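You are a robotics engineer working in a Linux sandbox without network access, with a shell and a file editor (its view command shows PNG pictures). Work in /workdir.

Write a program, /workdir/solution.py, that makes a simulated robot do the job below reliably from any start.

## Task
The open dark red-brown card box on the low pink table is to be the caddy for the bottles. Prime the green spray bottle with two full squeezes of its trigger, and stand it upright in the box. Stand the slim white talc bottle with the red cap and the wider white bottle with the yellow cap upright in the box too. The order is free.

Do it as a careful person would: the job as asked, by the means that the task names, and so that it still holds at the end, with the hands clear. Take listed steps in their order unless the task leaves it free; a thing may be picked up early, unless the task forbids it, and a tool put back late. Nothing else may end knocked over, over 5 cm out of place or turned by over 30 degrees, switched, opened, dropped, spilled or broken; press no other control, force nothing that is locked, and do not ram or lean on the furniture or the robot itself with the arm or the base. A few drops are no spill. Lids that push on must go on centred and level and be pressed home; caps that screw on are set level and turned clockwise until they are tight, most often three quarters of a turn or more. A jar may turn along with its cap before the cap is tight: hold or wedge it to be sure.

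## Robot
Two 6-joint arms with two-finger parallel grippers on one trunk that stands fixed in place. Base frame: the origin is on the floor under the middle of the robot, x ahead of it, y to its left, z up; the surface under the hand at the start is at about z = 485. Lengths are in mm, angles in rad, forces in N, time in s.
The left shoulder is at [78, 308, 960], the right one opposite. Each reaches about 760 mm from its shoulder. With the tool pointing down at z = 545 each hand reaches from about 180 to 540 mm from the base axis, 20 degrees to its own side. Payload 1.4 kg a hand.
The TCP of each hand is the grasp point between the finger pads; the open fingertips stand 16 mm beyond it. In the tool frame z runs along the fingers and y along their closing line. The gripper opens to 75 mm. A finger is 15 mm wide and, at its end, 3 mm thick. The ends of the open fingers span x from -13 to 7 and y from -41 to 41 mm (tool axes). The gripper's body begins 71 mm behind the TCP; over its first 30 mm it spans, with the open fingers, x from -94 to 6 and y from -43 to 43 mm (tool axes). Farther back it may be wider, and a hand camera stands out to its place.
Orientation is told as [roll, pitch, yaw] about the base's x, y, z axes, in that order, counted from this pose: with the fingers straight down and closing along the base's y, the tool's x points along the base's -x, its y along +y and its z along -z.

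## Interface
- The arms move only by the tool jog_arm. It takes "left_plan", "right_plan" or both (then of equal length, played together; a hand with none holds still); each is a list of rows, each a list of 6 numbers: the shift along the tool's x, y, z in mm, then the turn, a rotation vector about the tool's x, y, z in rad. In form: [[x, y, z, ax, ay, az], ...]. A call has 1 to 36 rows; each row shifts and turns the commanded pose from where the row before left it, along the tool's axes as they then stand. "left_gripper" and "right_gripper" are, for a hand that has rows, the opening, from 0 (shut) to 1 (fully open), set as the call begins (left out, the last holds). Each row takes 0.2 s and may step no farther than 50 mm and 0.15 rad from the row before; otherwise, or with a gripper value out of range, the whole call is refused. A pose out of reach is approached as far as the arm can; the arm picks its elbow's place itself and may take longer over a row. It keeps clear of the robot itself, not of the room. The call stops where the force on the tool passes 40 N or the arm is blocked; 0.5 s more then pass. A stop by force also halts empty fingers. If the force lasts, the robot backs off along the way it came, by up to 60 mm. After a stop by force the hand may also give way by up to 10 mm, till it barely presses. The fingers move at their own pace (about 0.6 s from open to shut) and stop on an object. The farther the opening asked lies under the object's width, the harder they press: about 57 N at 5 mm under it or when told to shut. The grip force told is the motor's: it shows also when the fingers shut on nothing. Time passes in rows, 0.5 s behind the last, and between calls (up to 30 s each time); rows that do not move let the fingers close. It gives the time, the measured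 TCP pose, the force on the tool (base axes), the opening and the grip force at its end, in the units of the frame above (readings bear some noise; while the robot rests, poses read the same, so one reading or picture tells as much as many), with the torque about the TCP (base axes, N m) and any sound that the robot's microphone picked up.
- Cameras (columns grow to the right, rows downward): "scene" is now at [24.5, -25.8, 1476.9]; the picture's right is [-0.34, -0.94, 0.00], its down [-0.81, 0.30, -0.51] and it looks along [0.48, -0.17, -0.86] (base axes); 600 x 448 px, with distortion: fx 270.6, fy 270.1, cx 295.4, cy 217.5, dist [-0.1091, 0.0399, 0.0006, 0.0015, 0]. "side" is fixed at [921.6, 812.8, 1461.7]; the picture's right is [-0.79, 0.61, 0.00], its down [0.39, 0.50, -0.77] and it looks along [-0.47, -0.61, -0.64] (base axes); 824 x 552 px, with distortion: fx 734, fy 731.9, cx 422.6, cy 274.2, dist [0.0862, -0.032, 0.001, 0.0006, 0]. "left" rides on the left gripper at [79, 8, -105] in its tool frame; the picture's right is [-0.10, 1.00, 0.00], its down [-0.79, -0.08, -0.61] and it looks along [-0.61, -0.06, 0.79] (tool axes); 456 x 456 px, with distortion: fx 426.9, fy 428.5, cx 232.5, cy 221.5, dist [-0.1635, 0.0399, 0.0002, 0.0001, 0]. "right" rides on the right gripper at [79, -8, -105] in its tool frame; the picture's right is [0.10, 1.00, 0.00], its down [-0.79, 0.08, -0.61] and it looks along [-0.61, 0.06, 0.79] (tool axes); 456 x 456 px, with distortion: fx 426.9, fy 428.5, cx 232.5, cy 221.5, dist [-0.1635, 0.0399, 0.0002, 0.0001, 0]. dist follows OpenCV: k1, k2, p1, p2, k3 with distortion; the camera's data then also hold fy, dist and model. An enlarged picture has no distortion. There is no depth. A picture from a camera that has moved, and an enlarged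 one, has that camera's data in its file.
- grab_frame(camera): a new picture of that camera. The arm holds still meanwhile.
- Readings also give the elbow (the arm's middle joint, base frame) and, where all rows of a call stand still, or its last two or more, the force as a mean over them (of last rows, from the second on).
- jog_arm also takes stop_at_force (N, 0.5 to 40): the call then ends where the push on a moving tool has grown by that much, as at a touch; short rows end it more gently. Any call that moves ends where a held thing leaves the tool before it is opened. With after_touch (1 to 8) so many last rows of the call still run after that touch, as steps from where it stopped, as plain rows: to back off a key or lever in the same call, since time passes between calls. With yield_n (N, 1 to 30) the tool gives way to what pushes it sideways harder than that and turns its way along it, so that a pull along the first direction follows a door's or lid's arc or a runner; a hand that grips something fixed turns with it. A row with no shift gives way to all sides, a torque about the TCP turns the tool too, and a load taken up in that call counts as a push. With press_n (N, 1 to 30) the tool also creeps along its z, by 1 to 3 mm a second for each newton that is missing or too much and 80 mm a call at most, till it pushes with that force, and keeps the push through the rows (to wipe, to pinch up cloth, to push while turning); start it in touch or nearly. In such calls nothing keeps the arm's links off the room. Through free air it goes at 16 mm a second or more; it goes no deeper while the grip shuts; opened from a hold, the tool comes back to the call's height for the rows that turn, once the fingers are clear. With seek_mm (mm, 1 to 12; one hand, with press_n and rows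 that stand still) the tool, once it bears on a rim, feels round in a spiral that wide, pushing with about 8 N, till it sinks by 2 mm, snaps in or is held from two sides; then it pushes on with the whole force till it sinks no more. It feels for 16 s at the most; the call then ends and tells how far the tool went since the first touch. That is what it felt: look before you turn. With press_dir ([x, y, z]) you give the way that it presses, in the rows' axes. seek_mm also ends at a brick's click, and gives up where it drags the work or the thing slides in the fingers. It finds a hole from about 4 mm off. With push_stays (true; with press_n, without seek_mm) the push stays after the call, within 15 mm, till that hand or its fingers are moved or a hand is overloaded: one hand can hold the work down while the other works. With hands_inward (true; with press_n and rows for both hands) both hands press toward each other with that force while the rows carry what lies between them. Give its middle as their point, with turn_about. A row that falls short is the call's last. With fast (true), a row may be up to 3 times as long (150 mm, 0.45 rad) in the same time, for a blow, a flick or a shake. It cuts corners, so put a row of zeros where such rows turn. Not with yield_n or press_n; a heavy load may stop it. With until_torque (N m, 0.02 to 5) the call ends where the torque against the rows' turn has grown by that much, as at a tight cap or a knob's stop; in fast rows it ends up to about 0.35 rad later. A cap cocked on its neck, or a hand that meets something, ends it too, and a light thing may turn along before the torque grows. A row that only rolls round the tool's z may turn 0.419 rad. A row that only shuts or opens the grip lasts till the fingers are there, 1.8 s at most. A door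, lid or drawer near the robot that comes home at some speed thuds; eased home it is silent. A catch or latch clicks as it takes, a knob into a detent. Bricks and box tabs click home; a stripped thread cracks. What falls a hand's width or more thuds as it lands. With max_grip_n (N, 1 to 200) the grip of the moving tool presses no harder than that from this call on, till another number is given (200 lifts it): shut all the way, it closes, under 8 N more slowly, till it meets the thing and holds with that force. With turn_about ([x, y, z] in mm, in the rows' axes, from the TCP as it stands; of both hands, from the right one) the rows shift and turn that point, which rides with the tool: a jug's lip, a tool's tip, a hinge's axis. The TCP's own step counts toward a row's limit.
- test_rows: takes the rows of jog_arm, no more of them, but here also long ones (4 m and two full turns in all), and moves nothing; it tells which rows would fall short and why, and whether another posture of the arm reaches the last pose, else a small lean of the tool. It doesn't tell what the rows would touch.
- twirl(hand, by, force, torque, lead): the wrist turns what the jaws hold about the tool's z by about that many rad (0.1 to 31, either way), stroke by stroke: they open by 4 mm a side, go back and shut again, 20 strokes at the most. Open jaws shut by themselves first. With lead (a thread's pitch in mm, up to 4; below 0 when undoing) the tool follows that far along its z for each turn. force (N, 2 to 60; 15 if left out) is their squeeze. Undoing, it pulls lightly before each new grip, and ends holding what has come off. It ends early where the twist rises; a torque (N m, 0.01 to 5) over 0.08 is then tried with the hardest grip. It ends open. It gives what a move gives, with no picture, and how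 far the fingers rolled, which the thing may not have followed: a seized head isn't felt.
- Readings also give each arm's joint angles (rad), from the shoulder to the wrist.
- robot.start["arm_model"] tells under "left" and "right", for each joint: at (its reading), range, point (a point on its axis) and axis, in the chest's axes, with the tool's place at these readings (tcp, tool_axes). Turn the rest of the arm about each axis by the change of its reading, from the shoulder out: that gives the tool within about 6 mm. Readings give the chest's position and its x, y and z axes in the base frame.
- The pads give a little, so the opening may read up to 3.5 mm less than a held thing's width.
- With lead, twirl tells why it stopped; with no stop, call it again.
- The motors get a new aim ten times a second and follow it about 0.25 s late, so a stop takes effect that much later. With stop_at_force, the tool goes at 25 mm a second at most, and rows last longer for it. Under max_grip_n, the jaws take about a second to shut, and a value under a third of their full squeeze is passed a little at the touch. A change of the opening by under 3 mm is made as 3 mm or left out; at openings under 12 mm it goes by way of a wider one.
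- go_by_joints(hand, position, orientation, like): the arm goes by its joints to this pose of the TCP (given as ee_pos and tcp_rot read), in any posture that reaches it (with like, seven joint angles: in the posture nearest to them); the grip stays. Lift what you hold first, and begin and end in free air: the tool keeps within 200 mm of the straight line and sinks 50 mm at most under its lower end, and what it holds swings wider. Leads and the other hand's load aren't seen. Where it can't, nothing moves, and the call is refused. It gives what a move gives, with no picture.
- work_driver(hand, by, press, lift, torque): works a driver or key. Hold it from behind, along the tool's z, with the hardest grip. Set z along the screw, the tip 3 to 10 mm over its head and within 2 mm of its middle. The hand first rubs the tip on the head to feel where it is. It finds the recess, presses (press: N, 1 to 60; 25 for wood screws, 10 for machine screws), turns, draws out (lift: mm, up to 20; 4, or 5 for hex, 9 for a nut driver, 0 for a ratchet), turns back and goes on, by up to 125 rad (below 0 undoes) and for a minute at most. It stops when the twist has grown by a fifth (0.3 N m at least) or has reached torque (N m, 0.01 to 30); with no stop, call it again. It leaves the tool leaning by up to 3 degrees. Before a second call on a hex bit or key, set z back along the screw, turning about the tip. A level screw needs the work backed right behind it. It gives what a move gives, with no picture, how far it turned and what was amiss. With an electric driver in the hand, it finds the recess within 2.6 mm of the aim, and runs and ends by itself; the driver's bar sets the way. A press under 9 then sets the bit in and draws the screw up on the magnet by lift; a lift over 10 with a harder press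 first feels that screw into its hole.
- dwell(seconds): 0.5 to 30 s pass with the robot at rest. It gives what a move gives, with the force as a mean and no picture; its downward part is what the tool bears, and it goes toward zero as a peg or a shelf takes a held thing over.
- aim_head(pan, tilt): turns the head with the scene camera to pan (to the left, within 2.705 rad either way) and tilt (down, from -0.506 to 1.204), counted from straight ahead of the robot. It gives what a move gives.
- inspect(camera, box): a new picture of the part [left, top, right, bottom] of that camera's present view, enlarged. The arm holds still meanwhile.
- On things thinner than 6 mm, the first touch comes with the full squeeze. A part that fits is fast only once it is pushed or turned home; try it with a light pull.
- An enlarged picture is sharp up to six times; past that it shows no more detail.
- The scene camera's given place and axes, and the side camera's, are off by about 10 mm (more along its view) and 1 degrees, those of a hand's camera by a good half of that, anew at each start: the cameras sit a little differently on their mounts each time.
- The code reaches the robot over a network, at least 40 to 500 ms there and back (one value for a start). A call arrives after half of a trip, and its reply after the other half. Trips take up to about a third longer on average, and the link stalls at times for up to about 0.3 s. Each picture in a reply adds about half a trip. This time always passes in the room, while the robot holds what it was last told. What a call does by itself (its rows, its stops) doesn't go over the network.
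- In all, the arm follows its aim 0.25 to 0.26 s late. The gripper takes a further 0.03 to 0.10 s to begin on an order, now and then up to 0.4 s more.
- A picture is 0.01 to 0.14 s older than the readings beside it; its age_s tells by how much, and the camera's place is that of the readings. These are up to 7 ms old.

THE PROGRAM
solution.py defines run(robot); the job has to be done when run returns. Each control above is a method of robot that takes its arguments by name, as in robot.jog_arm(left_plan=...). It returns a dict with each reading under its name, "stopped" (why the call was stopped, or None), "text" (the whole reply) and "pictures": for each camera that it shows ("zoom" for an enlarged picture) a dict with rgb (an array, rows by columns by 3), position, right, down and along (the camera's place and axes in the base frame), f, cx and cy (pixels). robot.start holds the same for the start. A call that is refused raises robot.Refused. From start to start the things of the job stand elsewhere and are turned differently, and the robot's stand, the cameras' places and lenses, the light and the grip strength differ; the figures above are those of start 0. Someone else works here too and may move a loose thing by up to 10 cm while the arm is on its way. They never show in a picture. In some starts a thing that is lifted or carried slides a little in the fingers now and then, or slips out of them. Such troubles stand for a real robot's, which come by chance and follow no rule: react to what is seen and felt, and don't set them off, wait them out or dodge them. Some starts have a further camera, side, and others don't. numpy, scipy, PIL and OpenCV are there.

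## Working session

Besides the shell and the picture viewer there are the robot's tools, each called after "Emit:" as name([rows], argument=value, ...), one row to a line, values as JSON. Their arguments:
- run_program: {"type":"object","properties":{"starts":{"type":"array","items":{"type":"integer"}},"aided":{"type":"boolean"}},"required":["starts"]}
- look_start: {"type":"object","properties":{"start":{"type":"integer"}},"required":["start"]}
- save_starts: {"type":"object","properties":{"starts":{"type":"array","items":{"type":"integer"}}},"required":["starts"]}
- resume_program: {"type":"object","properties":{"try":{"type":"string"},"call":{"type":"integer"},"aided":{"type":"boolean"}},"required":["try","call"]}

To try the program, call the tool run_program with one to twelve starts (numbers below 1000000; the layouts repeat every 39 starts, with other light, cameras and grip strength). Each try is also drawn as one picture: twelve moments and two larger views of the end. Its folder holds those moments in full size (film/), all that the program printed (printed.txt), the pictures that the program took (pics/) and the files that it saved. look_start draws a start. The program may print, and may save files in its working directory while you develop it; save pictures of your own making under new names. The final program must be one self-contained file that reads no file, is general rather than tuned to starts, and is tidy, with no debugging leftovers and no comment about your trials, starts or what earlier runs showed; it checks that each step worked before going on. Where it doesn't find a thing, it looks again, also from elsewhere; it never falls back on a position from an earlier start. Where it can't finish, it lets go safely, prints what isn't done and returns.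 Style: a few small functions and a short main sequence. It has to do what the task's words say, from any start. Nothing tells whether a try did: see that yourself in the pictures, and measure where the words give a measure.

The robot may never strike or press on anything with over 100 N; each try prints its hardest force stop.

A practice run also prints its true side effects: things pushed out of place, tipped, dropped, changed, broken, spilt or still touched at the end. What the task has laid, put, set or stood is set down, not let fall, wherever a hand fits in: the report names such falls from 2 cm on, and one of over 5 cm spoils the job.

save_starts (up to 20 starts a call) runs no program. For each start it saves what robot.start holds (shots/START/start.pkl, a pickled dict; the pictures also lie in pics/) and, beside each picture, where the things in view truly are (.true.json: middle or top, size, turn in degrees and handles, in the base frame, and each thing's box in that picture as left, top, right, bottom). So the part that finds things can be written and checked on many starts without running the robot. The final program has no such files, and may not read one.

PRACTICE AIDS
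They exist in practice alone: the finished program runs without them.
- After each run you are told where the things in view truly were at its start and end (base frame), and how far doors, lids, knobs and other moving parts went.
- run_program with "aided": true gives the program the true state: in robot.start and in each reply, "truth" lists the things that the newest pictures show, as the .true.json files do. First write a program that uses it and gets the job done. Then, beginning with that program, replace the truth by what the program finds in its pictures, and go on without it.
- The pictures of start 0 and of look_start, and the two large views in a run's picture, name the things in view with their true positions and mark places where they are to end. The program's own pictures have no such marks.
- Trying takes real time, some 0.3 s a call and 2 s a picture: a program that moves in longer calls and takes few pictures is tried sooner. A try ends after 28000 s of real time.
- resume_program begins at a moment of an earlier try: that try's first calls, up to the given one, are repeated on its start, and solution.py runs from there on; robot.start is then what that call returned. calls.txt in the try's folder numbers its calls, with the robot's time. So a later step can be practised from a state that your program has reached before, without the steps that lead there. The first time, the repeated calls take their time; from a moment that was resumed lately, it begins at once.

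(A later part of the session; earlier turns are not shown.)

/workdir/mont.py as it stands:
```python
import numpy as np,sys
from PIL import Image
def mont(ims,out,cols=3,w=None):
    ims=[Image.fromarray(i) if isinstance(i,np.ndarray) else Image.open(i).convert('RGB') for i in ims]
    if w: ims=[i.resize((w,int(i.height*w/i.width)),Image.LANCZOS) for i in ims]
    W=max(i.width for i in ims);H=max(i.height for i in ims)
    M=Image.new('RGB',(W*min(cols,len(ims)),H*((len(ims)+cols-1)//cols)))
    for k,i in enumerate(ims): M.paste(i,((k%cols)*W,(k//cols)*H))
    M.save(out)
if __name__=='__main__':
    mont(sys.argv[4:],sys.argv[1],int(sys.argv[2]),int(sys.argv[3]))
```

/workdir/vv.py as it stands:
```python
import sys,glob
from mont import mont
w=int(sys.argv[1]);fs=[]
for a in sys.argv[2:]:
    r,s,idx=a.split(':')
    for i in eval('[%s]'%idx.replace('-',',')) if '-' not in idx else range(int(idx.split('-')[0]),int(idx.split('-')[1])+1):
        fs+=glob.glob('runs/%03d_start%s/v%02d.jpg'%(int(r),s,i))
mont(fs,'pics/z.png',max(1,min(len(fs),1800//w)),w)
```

Emit:
run_program(starts=[7,29,28,34,10], aided=true)

```text
start 7: the program ran to its end; ended at 414 s after 282 calls; force stops 0; side effects: none; picture: runs/019_start7/film.png
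truly, at the start (base frame, mm): water spray bottle trigger middle [661.0, 111.0, 665.0], turned to -0.0 degrees (shut 0.0, open 20.0); water spray bottle middle [644.0, 137.0, 597.0], turned 123.0 degrees; gift case top [566.0, -157.0, 489.0], turned -151.0 degrees; talc bottle middle [467.0, -30.0, 538.0], turned 159.0 degrees; micellar water bottle middle [388.0, -49.0, 551.0], turned -42.0 degrees; flask cap middle [223.0, -223.0, 703.0], turned 45.0 degrees; white silk posy middle [411.0, -271.0, 597.0], turned 45.0 degrees; lid middle [388.0, -49.0, 612.0], turned -42.0 degrees; talc bottle cap middle [467.0, -30.0, 585.0], turned 159.0 degrees; vacuum flask middle [223.0, -223.0, 596.0], turned 45.0 degrees; small vase middle [416.0, -274.0, 533.0], turned 45.0 degrees; keepsake box middle [566.0, -157.0, 510.0], turned -151.0 degrees; bubble tissue box middle [257.0, -444.0, 533.0], turned 42.0 degrees
truly, at the end (base frame, mm): water spray bottle trigger middle [643.0, -190.0, 669.0], turned to -0.0 degrees (shut 0.0, open 20.0); water spray bottle middle [619.0, -171.0, 601.0], turned 142.0 degrees; gift case top [568.0, -157.0, 489.0], turned -151.0 degrees; talc bottle middle [556.0, -222.0, 542.0], turned 77.0 degrees; micellar water bottle middle [522.0, -140.0, 555.0], turned -73.0 degrees; flask cap middle [223.0, -223.0, 703.0], turned 45.0 degrees; white silk posy middle [411.0, -271.0, 597.0], turned 45.0 degrees; bubble tissue box middle [257.0, -444.0, 533.0], turned 42.0 degrees; vacuum flask middle [223.0, -223.0, 596.0], turned 45.0 degrees; small vase middle [416.0, -274.0, 533.0], turned 45.0 degrees; talc bottle cap middle [556.0, -222.0, 589.0], turned 77.0 degrees; lid middle [522.0, -140.0, 616.0], turned -73.0 degrees
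truly, parts that move: water spray bottle trigger turns from 0 (shut) to 20 (open) degrees: -0 at the start, -0 to 20 on the way, -0 at the end; desk lamp switch slides from 0 (shut) to 2 (open) mm: -0 at the start, -0 to -0 on the way, -0 at the end

start 29: the program ran to its end; ended at 415 s after 231 calls; force stops 0; side effects: none; picture: runs/019_start29/film.png
truly, at the start (base frame, mm): water spray bottle trigger middle [628.0, 172.0, 665.0], turned to -0.0 degrees (shut 0.0, open 20.0); water spray bottle middle [626.0, 141.0, 597.0], turned -94.0 degrees; gift case top [532.0, 10.0, 489.0], turned -136.0 degrees; talc bottle middle [270.0, -54.0, 538.0], turned 124.0 degrees; micellar water bottle middle [389.0, 83.0, 551.0], turned -174.0 degrees; white silk posy middle [411.0, -189.0, 597.0], turned 45.0 degrees; lid middle [389.0, 83.0, 612.0], turned -174.0 degrees; flask cap middle [223.0, -141.0, 703.0], turned 45.0 degrees; talc bottle cap middle [270.0, -54.0, 585.0], turned 124.0 degrees; small vase middle [416.0, -192.0, 533.0], turned 45.0 degrees; vacuum flask middle [223.0, -141.0, 596.0], turned 45.0 degrees; keepsake box middle [532.0, 10.0, 510.0], turned -136.0 degrees; bubble tissue box middle [257.0, -362.0, 533.0], turned 42.0 degrees
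truly, at the end (base frame, mm): water spray bottle trigger middle [575.0, 19.0, 669.0], turned to -0.0 degrees (shut 0.0, open 20.0); water spray bottle middle [563.0, -9.0, 601.0], turned -113.0 degrees; gift case top [532.0, 10.0, 489.0], turned -136.0 degrees; talc bottle middle [537.0, 70.0, 542.0], turned -163.0 degrees; micellar water bottle middle [482.0, 12.0, 555.0], turned 172.0 degrees; flask cap middle [223.0, -141.0, 703.0], turned 45.0 degrees; white silk posy middle [411.0, -189.0, 597.0], turned 45.0 degrees; bubble tissue box middle [257.0, -362.0, 533.0], turned 42.0 degrees
truly, parts that move: water spray bottle trigger turns from 0 (shut) to 20 (open) degrees: -0 at the start, -0 to 20 on the way, -0 at the end; desk lamp switch slides from 0 (shut) to 2 (open) mm: -0 at the start, -0 to -0 on the way, -0 at the end

start 28: the program ran to its end; ended at 1491 s after 805 calls; force stops 0; side effects: talc bottle tipped; micellar tipped; micellar was dropped, not set down; micellar water bottle was let fall 7 cm into its place; picture: runs/019_start28/film.png
truly, at the start (base frame, mm): water spray bottle trigger middle [558.0, 237.0, 665.0], turned to -0.0 degrees (shut 0.0, open 20.0); water spray bottle middle [582.0, 218.0, 597.0], turned -38.0 degrees; gift case top [644.0, 18.0, 489.0], turned 97.0 degrees; talc bottle middle [284.0, -67.0, 538.0], turned 56.0 degrees; micellar water bottle middle [366.0, 34.0, 551.0], turned 24.0 degrees; flask cap middle [230.0, -206.0, 703.0], turned 45.0 degrees; lid middle [366.0, 34.0, 612.0], turned 24.0 degrees; white silk posy middle [418.0, -253.0, 597.0], turned 45.0 degrees; talc bottle cap middle [284.0, -67.0, 585.0], turned 56.0 degrees; vacuum flask middle [230.0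, -206.0, 596.0], turned 45.0 degrees; small vase middle [422.0, -257.0, 533.0], turned 45.0 degrees; keepsake box middle [644.0, 18.0, 510.0], turned 97.0 degrees
truly, at the end (base frame, mm): water spray bottle trigger middle [627.0, 95.0, 669.0], turned to -0.0 degrees (shut 0.0, open 20.0); water spray bottle middle [657.0, 100.0, 601.0], turned 10.0 degrees; gift case top [664.0, 60.0, 489.0], turned 122.0 degrees; talc bottle middle [633.0, 21.0, 504.0], turned -128.0 degrees; micellar water bottle middle [517.0, 0.0, 508.0], turned 76.0 degrees; flask cap middle [230.0, -206.0, 703.0], turned 45.0 degrees; white silk posy middle [418.0, -253.0, 597.0], turned 45.0 degrees; bubble tissue box middle [264.0, -426.0, 533.0], turned 42.0 degrees; vacuum flask middle [230.0, -206.0, 596.0], turned 45.0 degrees; small vase middle [422.0, -257.0, 533.0], turned 45.0 degrees
truly, parts that move: water spray bottle trigger turns from 0 (shut) to 20 (open) degrees: -0 at the start, -0 to 20 on the way, -0 at the end; desk lamp switch slides from 0 (shut) to 2 (open) mm: -0 at the start, -0 to -0 on the way, -0 at the end
Trouble: the talc bottle doesn't stand where it was put
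Trouble: the talc bottle is out of reach that way
Trouble: the talc bottle isn't where it was
Trouble: the talc bottle isn't where it was
Trouble: the fingers didn't get the talc bottle
Trouble: the left arm was stopped: stopped in row 4 (left hand): the arm was blocked; the commanded pose is now the measured one
Trouble: there is no room to put the wide bottle down
Trouble: the wide bottle doesn't stand where it was put
Trouble: the left arm was stopped: stopped in row 7 (left hand): the held thing left the tool; the commanded pose is now the measured one
Trouble: the left arm was stopped: stopped in row 8 (left hand): the held thing left the tool; the commanded pose is now the measured one
Not done: the wide bottle hasn't been stood in the box.
Not done: the talc bottle hasn't been stood in the box.

start 34: the program ran to its end; ended at 457 s after 240 calls; force stops 0; side effects: none; picture: runs/019_start34/film.png
truly, at the start (base frame, mm): water spray bottle trigger middle [602.0, 56.0, 665.0], turned to -0.0 degrees (shut 0.0, open 20.0); water spray bottle middle [602.0, 87.0, 597.0], turned 90.0 degrees; gift case top [626.0, -200.0, 489.0], turned 169.0 degrees; talc bottle middle [305.0, -113.0, 538.0], turned -72.0 degrees; micellar water bottle middle [376.0, 58.0, 551.0], turned -51.0 degrees; white silk posy middle [405.0, -266.0, 597.0], turned 45.0 degrees; lid middle [376.0, 58.0, 612.0], turned -51.0 degrees; flask cap middle [217.0, -219.0, 703.0], turned 45.0 degrees; small vase middle [409.0, -269.0, 533.0], turned 45.0 degrees; talc bottle cap middle [305.0, -113.0, 585.0], turned -72.0 degrees; vacuum flask middle [217.0, -219.0, 596.0], turned 45.0 degrees; bubble tissue box middle [251.0, -439.0, 533.0], turned 42.0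 degrees; keepsake box middle [626.0, -200.0, 510.0], turned 169.0 degrees
truly, at the end (base frame, mm): water spray bottle trigger middle [618.0, -203.0, 669.0], turned to -0.0 degrees (shut 0.0, open 20.0); water spray bottle middle [644.0, -219.0, 601.0], turned -31.0 degrees; gift case top [627.0, -200.0, 489.0], turned 169.0 degrees; talc bottle middle [580.0, -245.0, 542.0], turned -80.0 degrees; micellar water bottle middle [606.0, -151.0, 555.0], turned -103.0 degrees; flask cap middle [217.0, -219.0, 703.0], turned 45.0 degrees; white silk posy middle [405.0, -266.0, 597.0], turned 45.0 degrees; bubble tissue box middle [251.0, -439.0, 533.0], turned 42.0 degrees; vacuum flask middle [217.0, -219.0, 596.0], turned 45.0 degrees; small vase middle [409.0, -269.0, 533.0], turned 45.0 degrees; talc bottle cap middle [580.0, -245.0, 589.0], turned -80.0 degrees
truly, parts that move: water spray bottle trigger turns from 0 (shut) to 20 (open) degrees: -0 at the start, -0 to 20 on the way, -0 at the end

start 10: the program ran to its end; ended at 482 s after 295 calls; force stops 0; side effects: none; picture: runs/019_start10/film.png
truly, at the start (base frame, mm): water spray bottle trigger middle [629.0, 131.0, 665.0], turned to -0.0 degrees (shut 0.0, open 20.0); water spray bottle middle [621.0, 161.0, 597.0], turned 105.0 degrees; gift case top [600.0, -23.0, 489.0], turned -44.0 degrees; talc bottle middle [450.0, -44.0, 538.0], turned 118.0 degrees; micellar water bottle middle [433.0, 110.0, 551.0], turned -178.0 degrees; flask cap middle [287.0, -149.0, 703.0], turned 45.0 degrees; white silk posy middle [475.0, -196.0, 597.0], turned 45.0 degrees; vacuum flask middle [287.0, -149.0, 596.0], turned 45.0 degrees; lid middle [433.0, 110.0,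 612.0], turned -178.0 degrees; talc bottle cap middle [450.0, -44.0, 585.0], turned 118.0 degrees; small vase middle [479.0, -200.0, 533.0], turned 45.0 degrees; bubble tissue box middle [321.0, -369.0, 533.0], turned 42.0 degrees; keepsake box middle [600.0, -23.0, 510.0], turned -44.0 degrees
truly, at the end (base frame, mm): water spray bottle trigger middle [596.0, -21.0, 669.0], turned to -0.0 degrees (shut 0.0, open 20.0); water spray bottle middle [626.0, -20.0, 601.0], turned 1.0 degrees; gift case top [600.0, -23.0, 489.0], turned -44.0 degrees; talc bottle middle [546.0, -36.0, 542.0], turned 105.0 degrees; micellar water bottle middle [608.0, 32.0, 555.0], turned 180.0 degrees; flask cap middle [287.0, -149.0, 703.0], turned 45.0 degrees; white silk posy middle [475.0, -196.0, 597.0], turned 45.0 degrees; bubble tissue box middle [321.0, -369.0, 533.0], turned 42.0 degrees; vacuum flask middle [287.0, -149.0, 596.0], turned 45.0 degrees
truly, parts that move: water spray bottle trigger turns from 0 (shut) to 20 (open) degrees: -0 at the start, -0 to 20 on the way, -0 at the end
Trouble: the left arm was stopped: stopped in row 6 (left hand): the arm was blocked; the commanded pose is now the measured one
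```

```bash
cd /workdir; for s in 7 29 34 10; do echo == $s; grep -E "STEP|grip|TROUBLE|STOPPED|hold|lower" runs/019_start$s/log.txt | cut -c1-190 | grep -A9 -E "STEP.*(stow|shift) spray"; done; echo; head -60 runs/019_start28/log.txt | cut -c1-210
```

```text
== 7
 174   260 STEP 2s shift spray l t30 h-7 z208 askew 45
 189   283  grip 23.8 57.6 trig -0.0
 195   291  hold 41 spray q 0.65 m 2.0 [-1.5 -0.6  7.4] [-0.5 -1.4 -0.6] gap 23.8
 206   302  lower l t31 h30 z202 68/-4 56/-2 45/-6 37/-4 27/-3 13/-3 9/-2 9/-2 9/-0 -> 8 xy [ 2.2 -1.7] gap 23.8
 215   316 STEP 1s stow spray r t40 h-35 z207 askew 0
 231   339  grip 23.8 58.0 trig -0.0
 238   352  hold 50 spray q 0.67 m 1.5 [ 3.4 -0.8 -2. ] [-0.  -1.9 -1. ] gap 23.8
 247   366  hold 52 spray q 0.68 m 1.6 [-0.8  0.8  1. ] [ 1.3 -0.   0.8] gap 23.8
 270   396  lower r t42 h-53 z209 69/-2 55/-3 49/-5 39/-4 26/-6 17/-1 15/-2 8/-6 4/-2 5/-4 4/-1 -> 4 xy [2.5 0.9] gap 23.8
 282   414 STEP 0s None
== 29
 165   294 STEP 2s stow spray l t67 h13 z147 askew 0
 183   325  grip 31.1 57.5 trig -0.0
 190   339  hold 41 spray q 0.47 m 0.9 [-3.2  0.6  1.4] [ 0.  -3.6 -0.2] gap 31.1
 196   352  hold 43 spray q 0.65 m 0.8 [ 3.5  0.  -5.4] [-0.1 -1.4 -0.2] gap 30.4
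 216   385  lower l t72 h4 z150 61/-1 53/-1 42/-2 34/0 24/-0 13/2 9/0 6/0 4/0 3/0 3/-0 -> 3 xy [2.6 0.2] gap 30.4
 231   414 STEP 0s None
== 34
 174   327 STEP 1s stow spray r t70 h35 z205 askew -30
 195   366  grip 23.9 56.1 trig -0.0
 204   387  hold 41 spray q 0.56 m 1.4 [-4.7 -0.1 -4.1] [-0.9 -1.2 -0.4] gap 23.9
 211   403  hold 43 spray q 0.64 m 2.3 [-3.  -0.2  4.6] [-0.4  7.   0.5] gap 23.9
 228   432  lower r t64 h-40 z219 67/-2 57/-2 45/-2 34/-1 25/-2 14/-4 14/-0 9/1 3/-1 4/-1 4/-2 -> 3 xy [ 2.3 -0.4] gap 23.9
 240   456 STEP 0s None
== 10
 156   268 STEP 2s stow spray l t67 h25 z147 askew 0
 173   292  grip 31.6 49.6 trig -0.0
 182   308  hold 39 spray q 0.62 m 1.7 [-0.9 -0.3 -1.9] [ 0.  -7.   0.6] gap 30.4
 188   319  hold 41 spray q 0.70 m 0.5 [-1.4 -0.7  0.8] [ 0.3 -0.1  0.9] gap 29.2
 193   329 STOPPED stopped in row 6 (left hand): the arm was blocked; the commanded pose is now the measured  [('left', [583.4, -50.2, 796.5], 29.2), ('right', [362.9, -408.6, 910.9], 74.9)]
 193   329 TROUBLE the left arm was stopped: stopped in row 6 (left hand): the arm was blocked; the commanded pose is now the measured one
 195   331  grip 29.2 49.9 trig -0.0
 198   335  hold 44 spray q 0.55 m 0.8 [-2.5 -1.   0. ] [0.1 1.1 1.1] gap 27.7
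 216   357  lower l t73 h55 z151 66/-2 55/-1 46/-1 35/-1 24/-3 15/2 11/-1 8/2 4/0 2/0 2/1 -> 0 xy [-0.3 -0.6] gap 27.7
 234   391 STEP 1s stow spray r t40 h30 z207 askew -45
 250   413  grip 23.8 50.0 trig -0.0
 260   430  hold 55 spray q 0.59 m 3.8 [-5.1 -0.7 10.8] [-0.3 -0.   1.2] gap 23.8
 266   440  hold 57 spray q 0.64 m 0.5 [-0.5  0.7 -1.3] [-0.3 -1.6 -0.9] gap 23.8
 283   463  lower r t41 h-25 z207 68/-6 59/-4 47/-4 35/-2 27/-6 21/-3 14/-1 9/-0 10/0 10/-3 -> 8 xy [1.9 1.9] gap 23.8
 295   482 STEP 0s None

   0     0   way l None l t-0 h-24 z435 [330. 420.] room [-29, 98, 95] lean 0 0.0s
   3     7   way r None r t-0 h24 z435 [ 330. -420.] room [14, 74, 95] lean 0 0.1s
   7    14   way l None l t20 h12 z185 [539.  56.] room [93, 66, 94] lean 0 0.1s
  10    22  sight 1 l box  q 0.72 m 2.1 s 0.5 [ -8.5 -14.   -8. ] [-0.9  0.1  2.1] E [ 0.2 -0.5 -0.3  1.   0.3  1.7] [ 6.9 10.2  3.1] err [12.   6.4] yaw 1
  10    22   way l None l t-0 h-24 z435 [330. 420.] room [81, 71, 87] lean 0 0.1s
  13    30   way r None r t20 h-18 z220 [505. -16.] room [96, 68, 87] lean 0 0.1s
  17    38  sight 2 r box  q 0.97 m 2.9 s 0.8 [-21.4  -9.2 -16.3] [0.1 4.4 0.1] E [ 0.3 -0.2 -0.4 -3.  -2.4 -0.6] [-9.   4.6 -0.8] err [13.  6.] yaw 1
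  17    38   way r None r t-30 h-50 z395 [ 266. -227.] room [97, 63, 63] lean 0 0.2s
  20    44 pin 2 flask False
  20    44   way r None r t-30 h0 z395 [ 243. -300.] room [65, 57, 57] lean 0 0.1s
  22    47   way r None r t-30 h-39 z319 [ 268. -209.] room [56, 56, 60] lean 0 0.2s
  26    50  sight 3 r flask  q 0.88 m 0.9 s 1.4 [ 4.2 -4.3  5. ] [ 0.4  0.5 -0.7] E [ 0.3 -0.2 -0.3 -3.6 -2.6 -0.3] [-11.3   5.   -3.5] err [4.  2.7]
  26    50 pin 4 flask (array([ 234., -203.]), 'err [4.  2.7]')
  26    50 map 5 |talc [291. -64.] err [6.8 3.3] |wide [375.  40.] err [8.8 5.8] |box [657.  24.] err [13.  6.] yaw 1 |spray [603. 223.] err [14.6 10.6] yaw -2 |posy [ 424. -252.] err [6.  1.1] |flask [ 234. -2
  26    50 STEP 2s stow wide l t40 h-21 z76
  26    50   way r None r t-0 h24 z435 [ 330. -420.] room [60, 70, 99] lean 0 0.1s
  28    57   way l None l t-10 h-6 z242 [366.  49.] room [89, 68, 90] lean 0 0.2s
  31    64  sight 6 l wide  q 0.65 m 1.4 s 0.5 [-5.   4.3  1.3] [ 0.4  1.4 -0.5] E [ 0.3 -0.5 -0.3  0.4  0.6  1.3] [6.8 7.9 2.6] err [8.2 6.2]
  31    64   way l None l t40 h-25 z152 [340.  99.] room [89, 61, 35] lean 0 0.2s
  35    71  sight 7 l wide  q 0.65 m 1.7 s 1.6 [ 5.1 -6.7  3.3] [-0.4  0.5  1.4] E [ 0.2 -0.4 -0.3  0.6  0.6  2.2] [ 4.2 12.6  1. ] err [8.7 5.3]
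  38    75  sight 8 l wide  q 0.67 m 1.5 s 1.3 [-0.5  1.9  1.2] [1.2 0.9 0.4] E [ 0.2 -0.4 -0.5  0.4  0.3  2.3] [ 3.  13.6 -1.3] err [8.6 5.8]
  39    77  at [ 0.6 -0.5 -1.5]
  42    80  grip 44.0 58.3 trig -0.0
  45    85   way l wide l t40 h2 z156 [606.  54.] room [66, 75, 25] lean 1 0.2s
  49    91  hold 11 wide q 0.44 m 0.3 [2.3 0.5 1.7] [-0.1 -0.5  0.2] gap 43.8
  49    91  sight 12 l box  q 0.97 m 1.1 s 2.7 [0.1 5.8 3.9] [-0.1 -0.6 -0.3] E [-0.  -0.3 -0.2  0.5  0.3  2.1] [ 7.8  9.3 -1.1] err [12.6  6.8] yaw 0
  63   106  lower l t41 h1 z78 76/3 64/0 51/5 42/3 32/1 23/3 13/4 9/0 5/7 3/6 3/-3 -> 4 xy [ 4.3 -1.3] gap 43.8
  68   113  sight 14 l wide  q 0.71 m 3.9 s 1.6 [ 0.1 -1.2  1.7] [0.4 1.7 6.5] E [-0.1 -0.2 -0.2  0.1  0.2  2.4] [ 6.9 10.8 -3.5] err [7.5 6.9]
  71   120   way l None l t-0 h-24 z435 [330. 420.] room [94, 76, 91] lean 0 0.1s
  75   127 map 15 |talc [291. -64.] err [7.3 2.7] |box [657.  24.] err [12.8  6.3] yaw -0 |spray [602. 223.] err [13.9 10.5] yaw -1 |posy [ 424. -252.] err [6.1 1.2] |flask [ 234. -203.] err [4.  2.7] |wide [62
  75   127 STEP 1s stow talc l t60 h-42 z82
  75   127   way l None l t10 h-70 z205 [323.  -9.] room [91, 67, 71] lean 0 0.1s
  78   138  sight 16 l talc  q 0.73 m 0.8 s 1.2 [-6.6 -0.8 -3.3] [0.2 0.4 0. ] E [-0.1 -0.3 -0.3  0.   0.4  2.4] [10.6 12.2 -1.3] err [6.7 2.5]
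  78   138   way l None l t60 h-51 z132 [305.  23.] room [70, 67, 65] lean 0 0.1s
  83   145  sight 17 l talc  q 0.56 m 1.0 s 2.1 [4.9 6.4 1.1] [ 0.2 -0.3  0.2] E [-0.2 -0.3 -0.3  0.2  0.2  2.3] [ 8.1  7.  -2.5] err [7.3 3.4]
  86   149  sight 18 l talc  q 0.53 m 0.1 s 1.7 [ 0.4  0.9 -0.5] [ 0.2 -0.4 -0.1] E [-0.2 -0.4 -0.3  0.1  0.2  2.1] [ 7.9  6.6 -2.5] err [7.4 3.6]
  87   151  at [ 0.6  0.1 -0.1]
  90   154  grip 28.8 60.1 trig -0.0
  92   158   way l talc l t60 h27 z160 [609. -24.] room [46, 38, 26] lean 12 0.2s
  96   167  hold 21 talc q 0.48 m 3.3 [ 6.  -0.3 -7.3] [ 0.  -8.4 -0.1] gap 28.8
  96   167  sight 22 l box UNSEEN q 0.00 m 0.0 s 12.1 [0. 0. 0.] [0. 0. 0.] E [-0.2 -0.4 -0.3  0.1  0.2  2.1] [ 7.9  6.6 -2.5] err [12.8  6.3] yaw -0
  96   167   way l talc l t40 h69 z155 [420.   6.] room [27, 38, 74] lean 28 0.1s
 101   174  hold 23 talc q 0.51 m 0.6 [ 2.   0.8 -0.6] [ 0.1 -2.5 -0.8] gap 28.8
 101   174  sight 24 l box  q 0.88 m 0.4 s 3.5 [ 0.7 -6.  -2.2] [-0.3  0.3  0.3] E [-0.  -0.4 -0.2  0.3  0.6  2. ] [ 5.7  8.2 -2.1] err [13.   5.8] yaw 0
 101   174   way l talc l t71 h8 z157 [600. -20.] room [74, 38, 26] lean 30 0.1s
 115   193  lower l t71 h8 z82 64/4 55/6 45/4 35/6 25/7 14/9 11/4 5/4 5/-1 3/-4 -> 3 xy [-2.1 -0.6] gap 28.8
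 120   200  sight 26 l talc UNSEEN q 0.06 m 0.2 s 5.4 [ 1.3 -0.8 -1.4] [-0.5  0.3  0.1] E [-0.  -0.4 -0.2  0.3  0.6  2. ] [ 5.7  8.2 -2.1] err [  9.2 -21.2]
 120   200 TROUBLE the talc bottle doesn't stand where it was put
 123   207   way l None l t-0 h-24 z435 [330. 420.] room [26, 43, 94] lean 0 0.3s
 127   216   way l None l t10 h-49 z366 [554. 203.] room [94, 53, 104] lean 0 0.1s
 129   221  sight 27 l box  q 0.83 m 0.5 s 1.1 [-5.5 -3.4 -7.6] [-0.1  0.4 -0.3] E [ 0.  -0.8 -0.6  0.6  0.9  1.9] [6.7 9.4 0.2] err [12.6  6.2] yaw -0
 129   221   way l None l t-0 h-24 z435 [330. 420.] room [100, 59, 89] lean 0 0.1s
 130   226   way r None r t10 h37 z309 [ 515. -111.] room [100, 54, 85] lean 0 0.1s
 135   232  sight 28 r talc  q 0.86 m 0.8 s 1.9 [-2.6 -4.5  6.7] [ 0.6 -0.1 -0.3] E [ 0.3  0.1 -0.2 -3.4 -2.8 -0.2] [-10.    6.3  -4.7] err [5.4 4.4] LEAN 62
 135   232 pin 29 talc (array([647., -29.]), 'err [5.4 4.4] LEAN 62')
 135   232 map 30 |box [657.  24.] err [12.6  6.2] yaw -0 |spray [603. 223.] err [14.5 10.5] yaw -2 |posy [ 424. -252.] err [6.1 1.3] |flask [ 234. -203.] err [4.  2.7] |wide [622.  52.] err [18.4  7.1] |talc [
 135   232 STEP 5s stow talc r t0 h68 z60
 135   232   way r None r t10 h1 z263 [496. -54.] room [78, 77, 85] lean 0 0.2s
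 137   241  sight 31 r talc  q 0.81 m 0.3 s 1.8 [ 1.5  3.2 -0.9] [-1.7 -0.5 -0.6] E [ 0.3  0.  -0.2 -3.3 -2.8 -0.5] [-10.8   3.8  -4.4] err [5.4 4.4] LEAN 64
 137   241 TROUBLE the talc bottle is out of reach that way
```

```bash
cd /workdir; python vv.py 400 19:28:19-26; sed -n 61,200p runs/019_start28/log.txt | grep -E "STEP|TROUBLE|STOPPED|lower|grip|map|hold" | cut -c1-260
```

```text
 148   259 map 35 |box [655.  25.] err [11.5  7.5] yaw -1 |spray [603. 223.] err [14.3 10.6] yaw -1 |posy [ 424. -252.] err [5.7 1.1] |flask [ 234. -203.] err [4.  2.7] |wide [622.  52.] err [18.3  7.1] |talc [641. -37.] err [ 1.6 -3.3] LEAN 60
 148   259 STEP 5s prime spray l t78 h59 z152 askew 0
 172   302  grip 51.0 28.1 trig 20.0
 189   324  grip 51.3 26.6 trig 20.0
 199   348 map 45 |box [657.  24.] err [12.7  6.3] yaw -0 |spray [595. 226.] err [13.5 10.6] yaw -0 |posy [ 424. -252.] err [5.6 1.4] |flask [ 234. -203.] err [4.  2.7] |wide [622.  52.] err [18.5  7.1] |talc [562.  28.] err [-41.1  32.4]
 199   348 STEP 1s stow talc r t50 h-4 z82
 202   358 TROUBLE the talc bottle isn't where it was
 215   381 map 50 |box [656.  24.] err [12.3  6.3] yaw -1 |spray [595. 226.] err [13.2 10.4] yaw -1 |posy [ 424. -252.] err [5.8 1.1] |flask [ 234. -203.] err [4.  2.7] |wide [623.  52.] err [18.5  7.2] |talc [643. -40.] err [ 3.5 -6.2] LEAN 60
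 215   381 STEP 4s stow spray l t60 h15 z206 askew 30
 234   418  grip 23.8 59.9 trig -0.0
 240   431  hold 56 spray q 0.55 m 3.0 [ 1.  -0.9  3.1] [-1.3 -2.   1.2] gap 23.8
 246   443  hold 58 spray q 0.63 m 0.7 [-1.2  0.3  3.7] [ 0.4  3.3 -0.6] gap 23.8
 263   470  lower l t59 h-12 z207 71/0 53/-2 42/1 32/-3 26/-5 14/-4 13/2 13/3 -> 11 xy [ 1.3 -0.3] gap 23.8
 276   493 map 62 |box [657.  23.] err [12.5  6.2] yaw -1 |posy [ 424. -252.] err [5.8 1.2] |flask [ 234. -203.] err [4.  2.7] |wide [623.  52.] err [19.   6.6] |talc [562.  28.] err [-40.8  32.6] |spray [697.  -8.] err [17.4  6.3] yaw -0
 276   493 STEP 0s stow talc r t50 h-33 z82
 279   502 TROUBLE the talc bottle isn't where it was
 292   525 map 67 |box [657.  23.] err [12.7  6.2] yaw -1 |posy [ 424. -252.] err [5.8 1.2] |flask [ 234. -203.] err [4.  2.7] |wide [623.  52.] err [19.1  6.5] |talc [640. -41.] err [ 0.4 -4.9] LEAN 60 |spray [697.  -8.] err [17.8  6.3] yaw -0
 292   525 STEP 0s stow talc r t-0 h82 z64
 308   553  grip 0.0 43.3 trig -0.0
 308   553 TROUBLE the fingers didn't get the talc bottle
 361   665 map 82 |box [674.  61.] err [12.8  6.3] yaw 0 |posy [ 424. -252.] err [5.7 1.5] |flask [ 234. -203.] err [4.  2.7] |wide [641.  86.] err [ 7.5 -0.4] LEAN 48 |spray [717.   8.] err [13.6  0.2] yaw -2 LEAN 76
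 361   665 STEP 3s stow spray l t-3 h90 z74 askew 30
 375   694  grip 24.0 59.3 trig -0.0
 379   703 STOPPED stopped in row 4 (left hand): the arm was blocked; the commanded pose is now the measured  [('left', [632.7, 210.8, 593.2], 23.8), ('right', [324.9, -407.3, 920.5], 74.8)] []
 379   703 TROUBLE the left arm was stopped: stopped in row 4 (left hand): the arm was blocked; the commanded pose is now the measured one
 381   705  grip 23.8 59.8 trig -0.0
 384   710  hold 89 spray q 0.50 m 2.3 [-1.8 -0.3 11.3] [-0.8  6.2  0.3] gap 23.8
 403   741  lower l t54 h41 z201 65/-1 54/-2 45/-2 36/-3 26/-2 16/-0 13/0 8/-5 4/-2 1/-1 0/2 0/-1 -> -0 xy [1.7 2.4] gap 23.8
```

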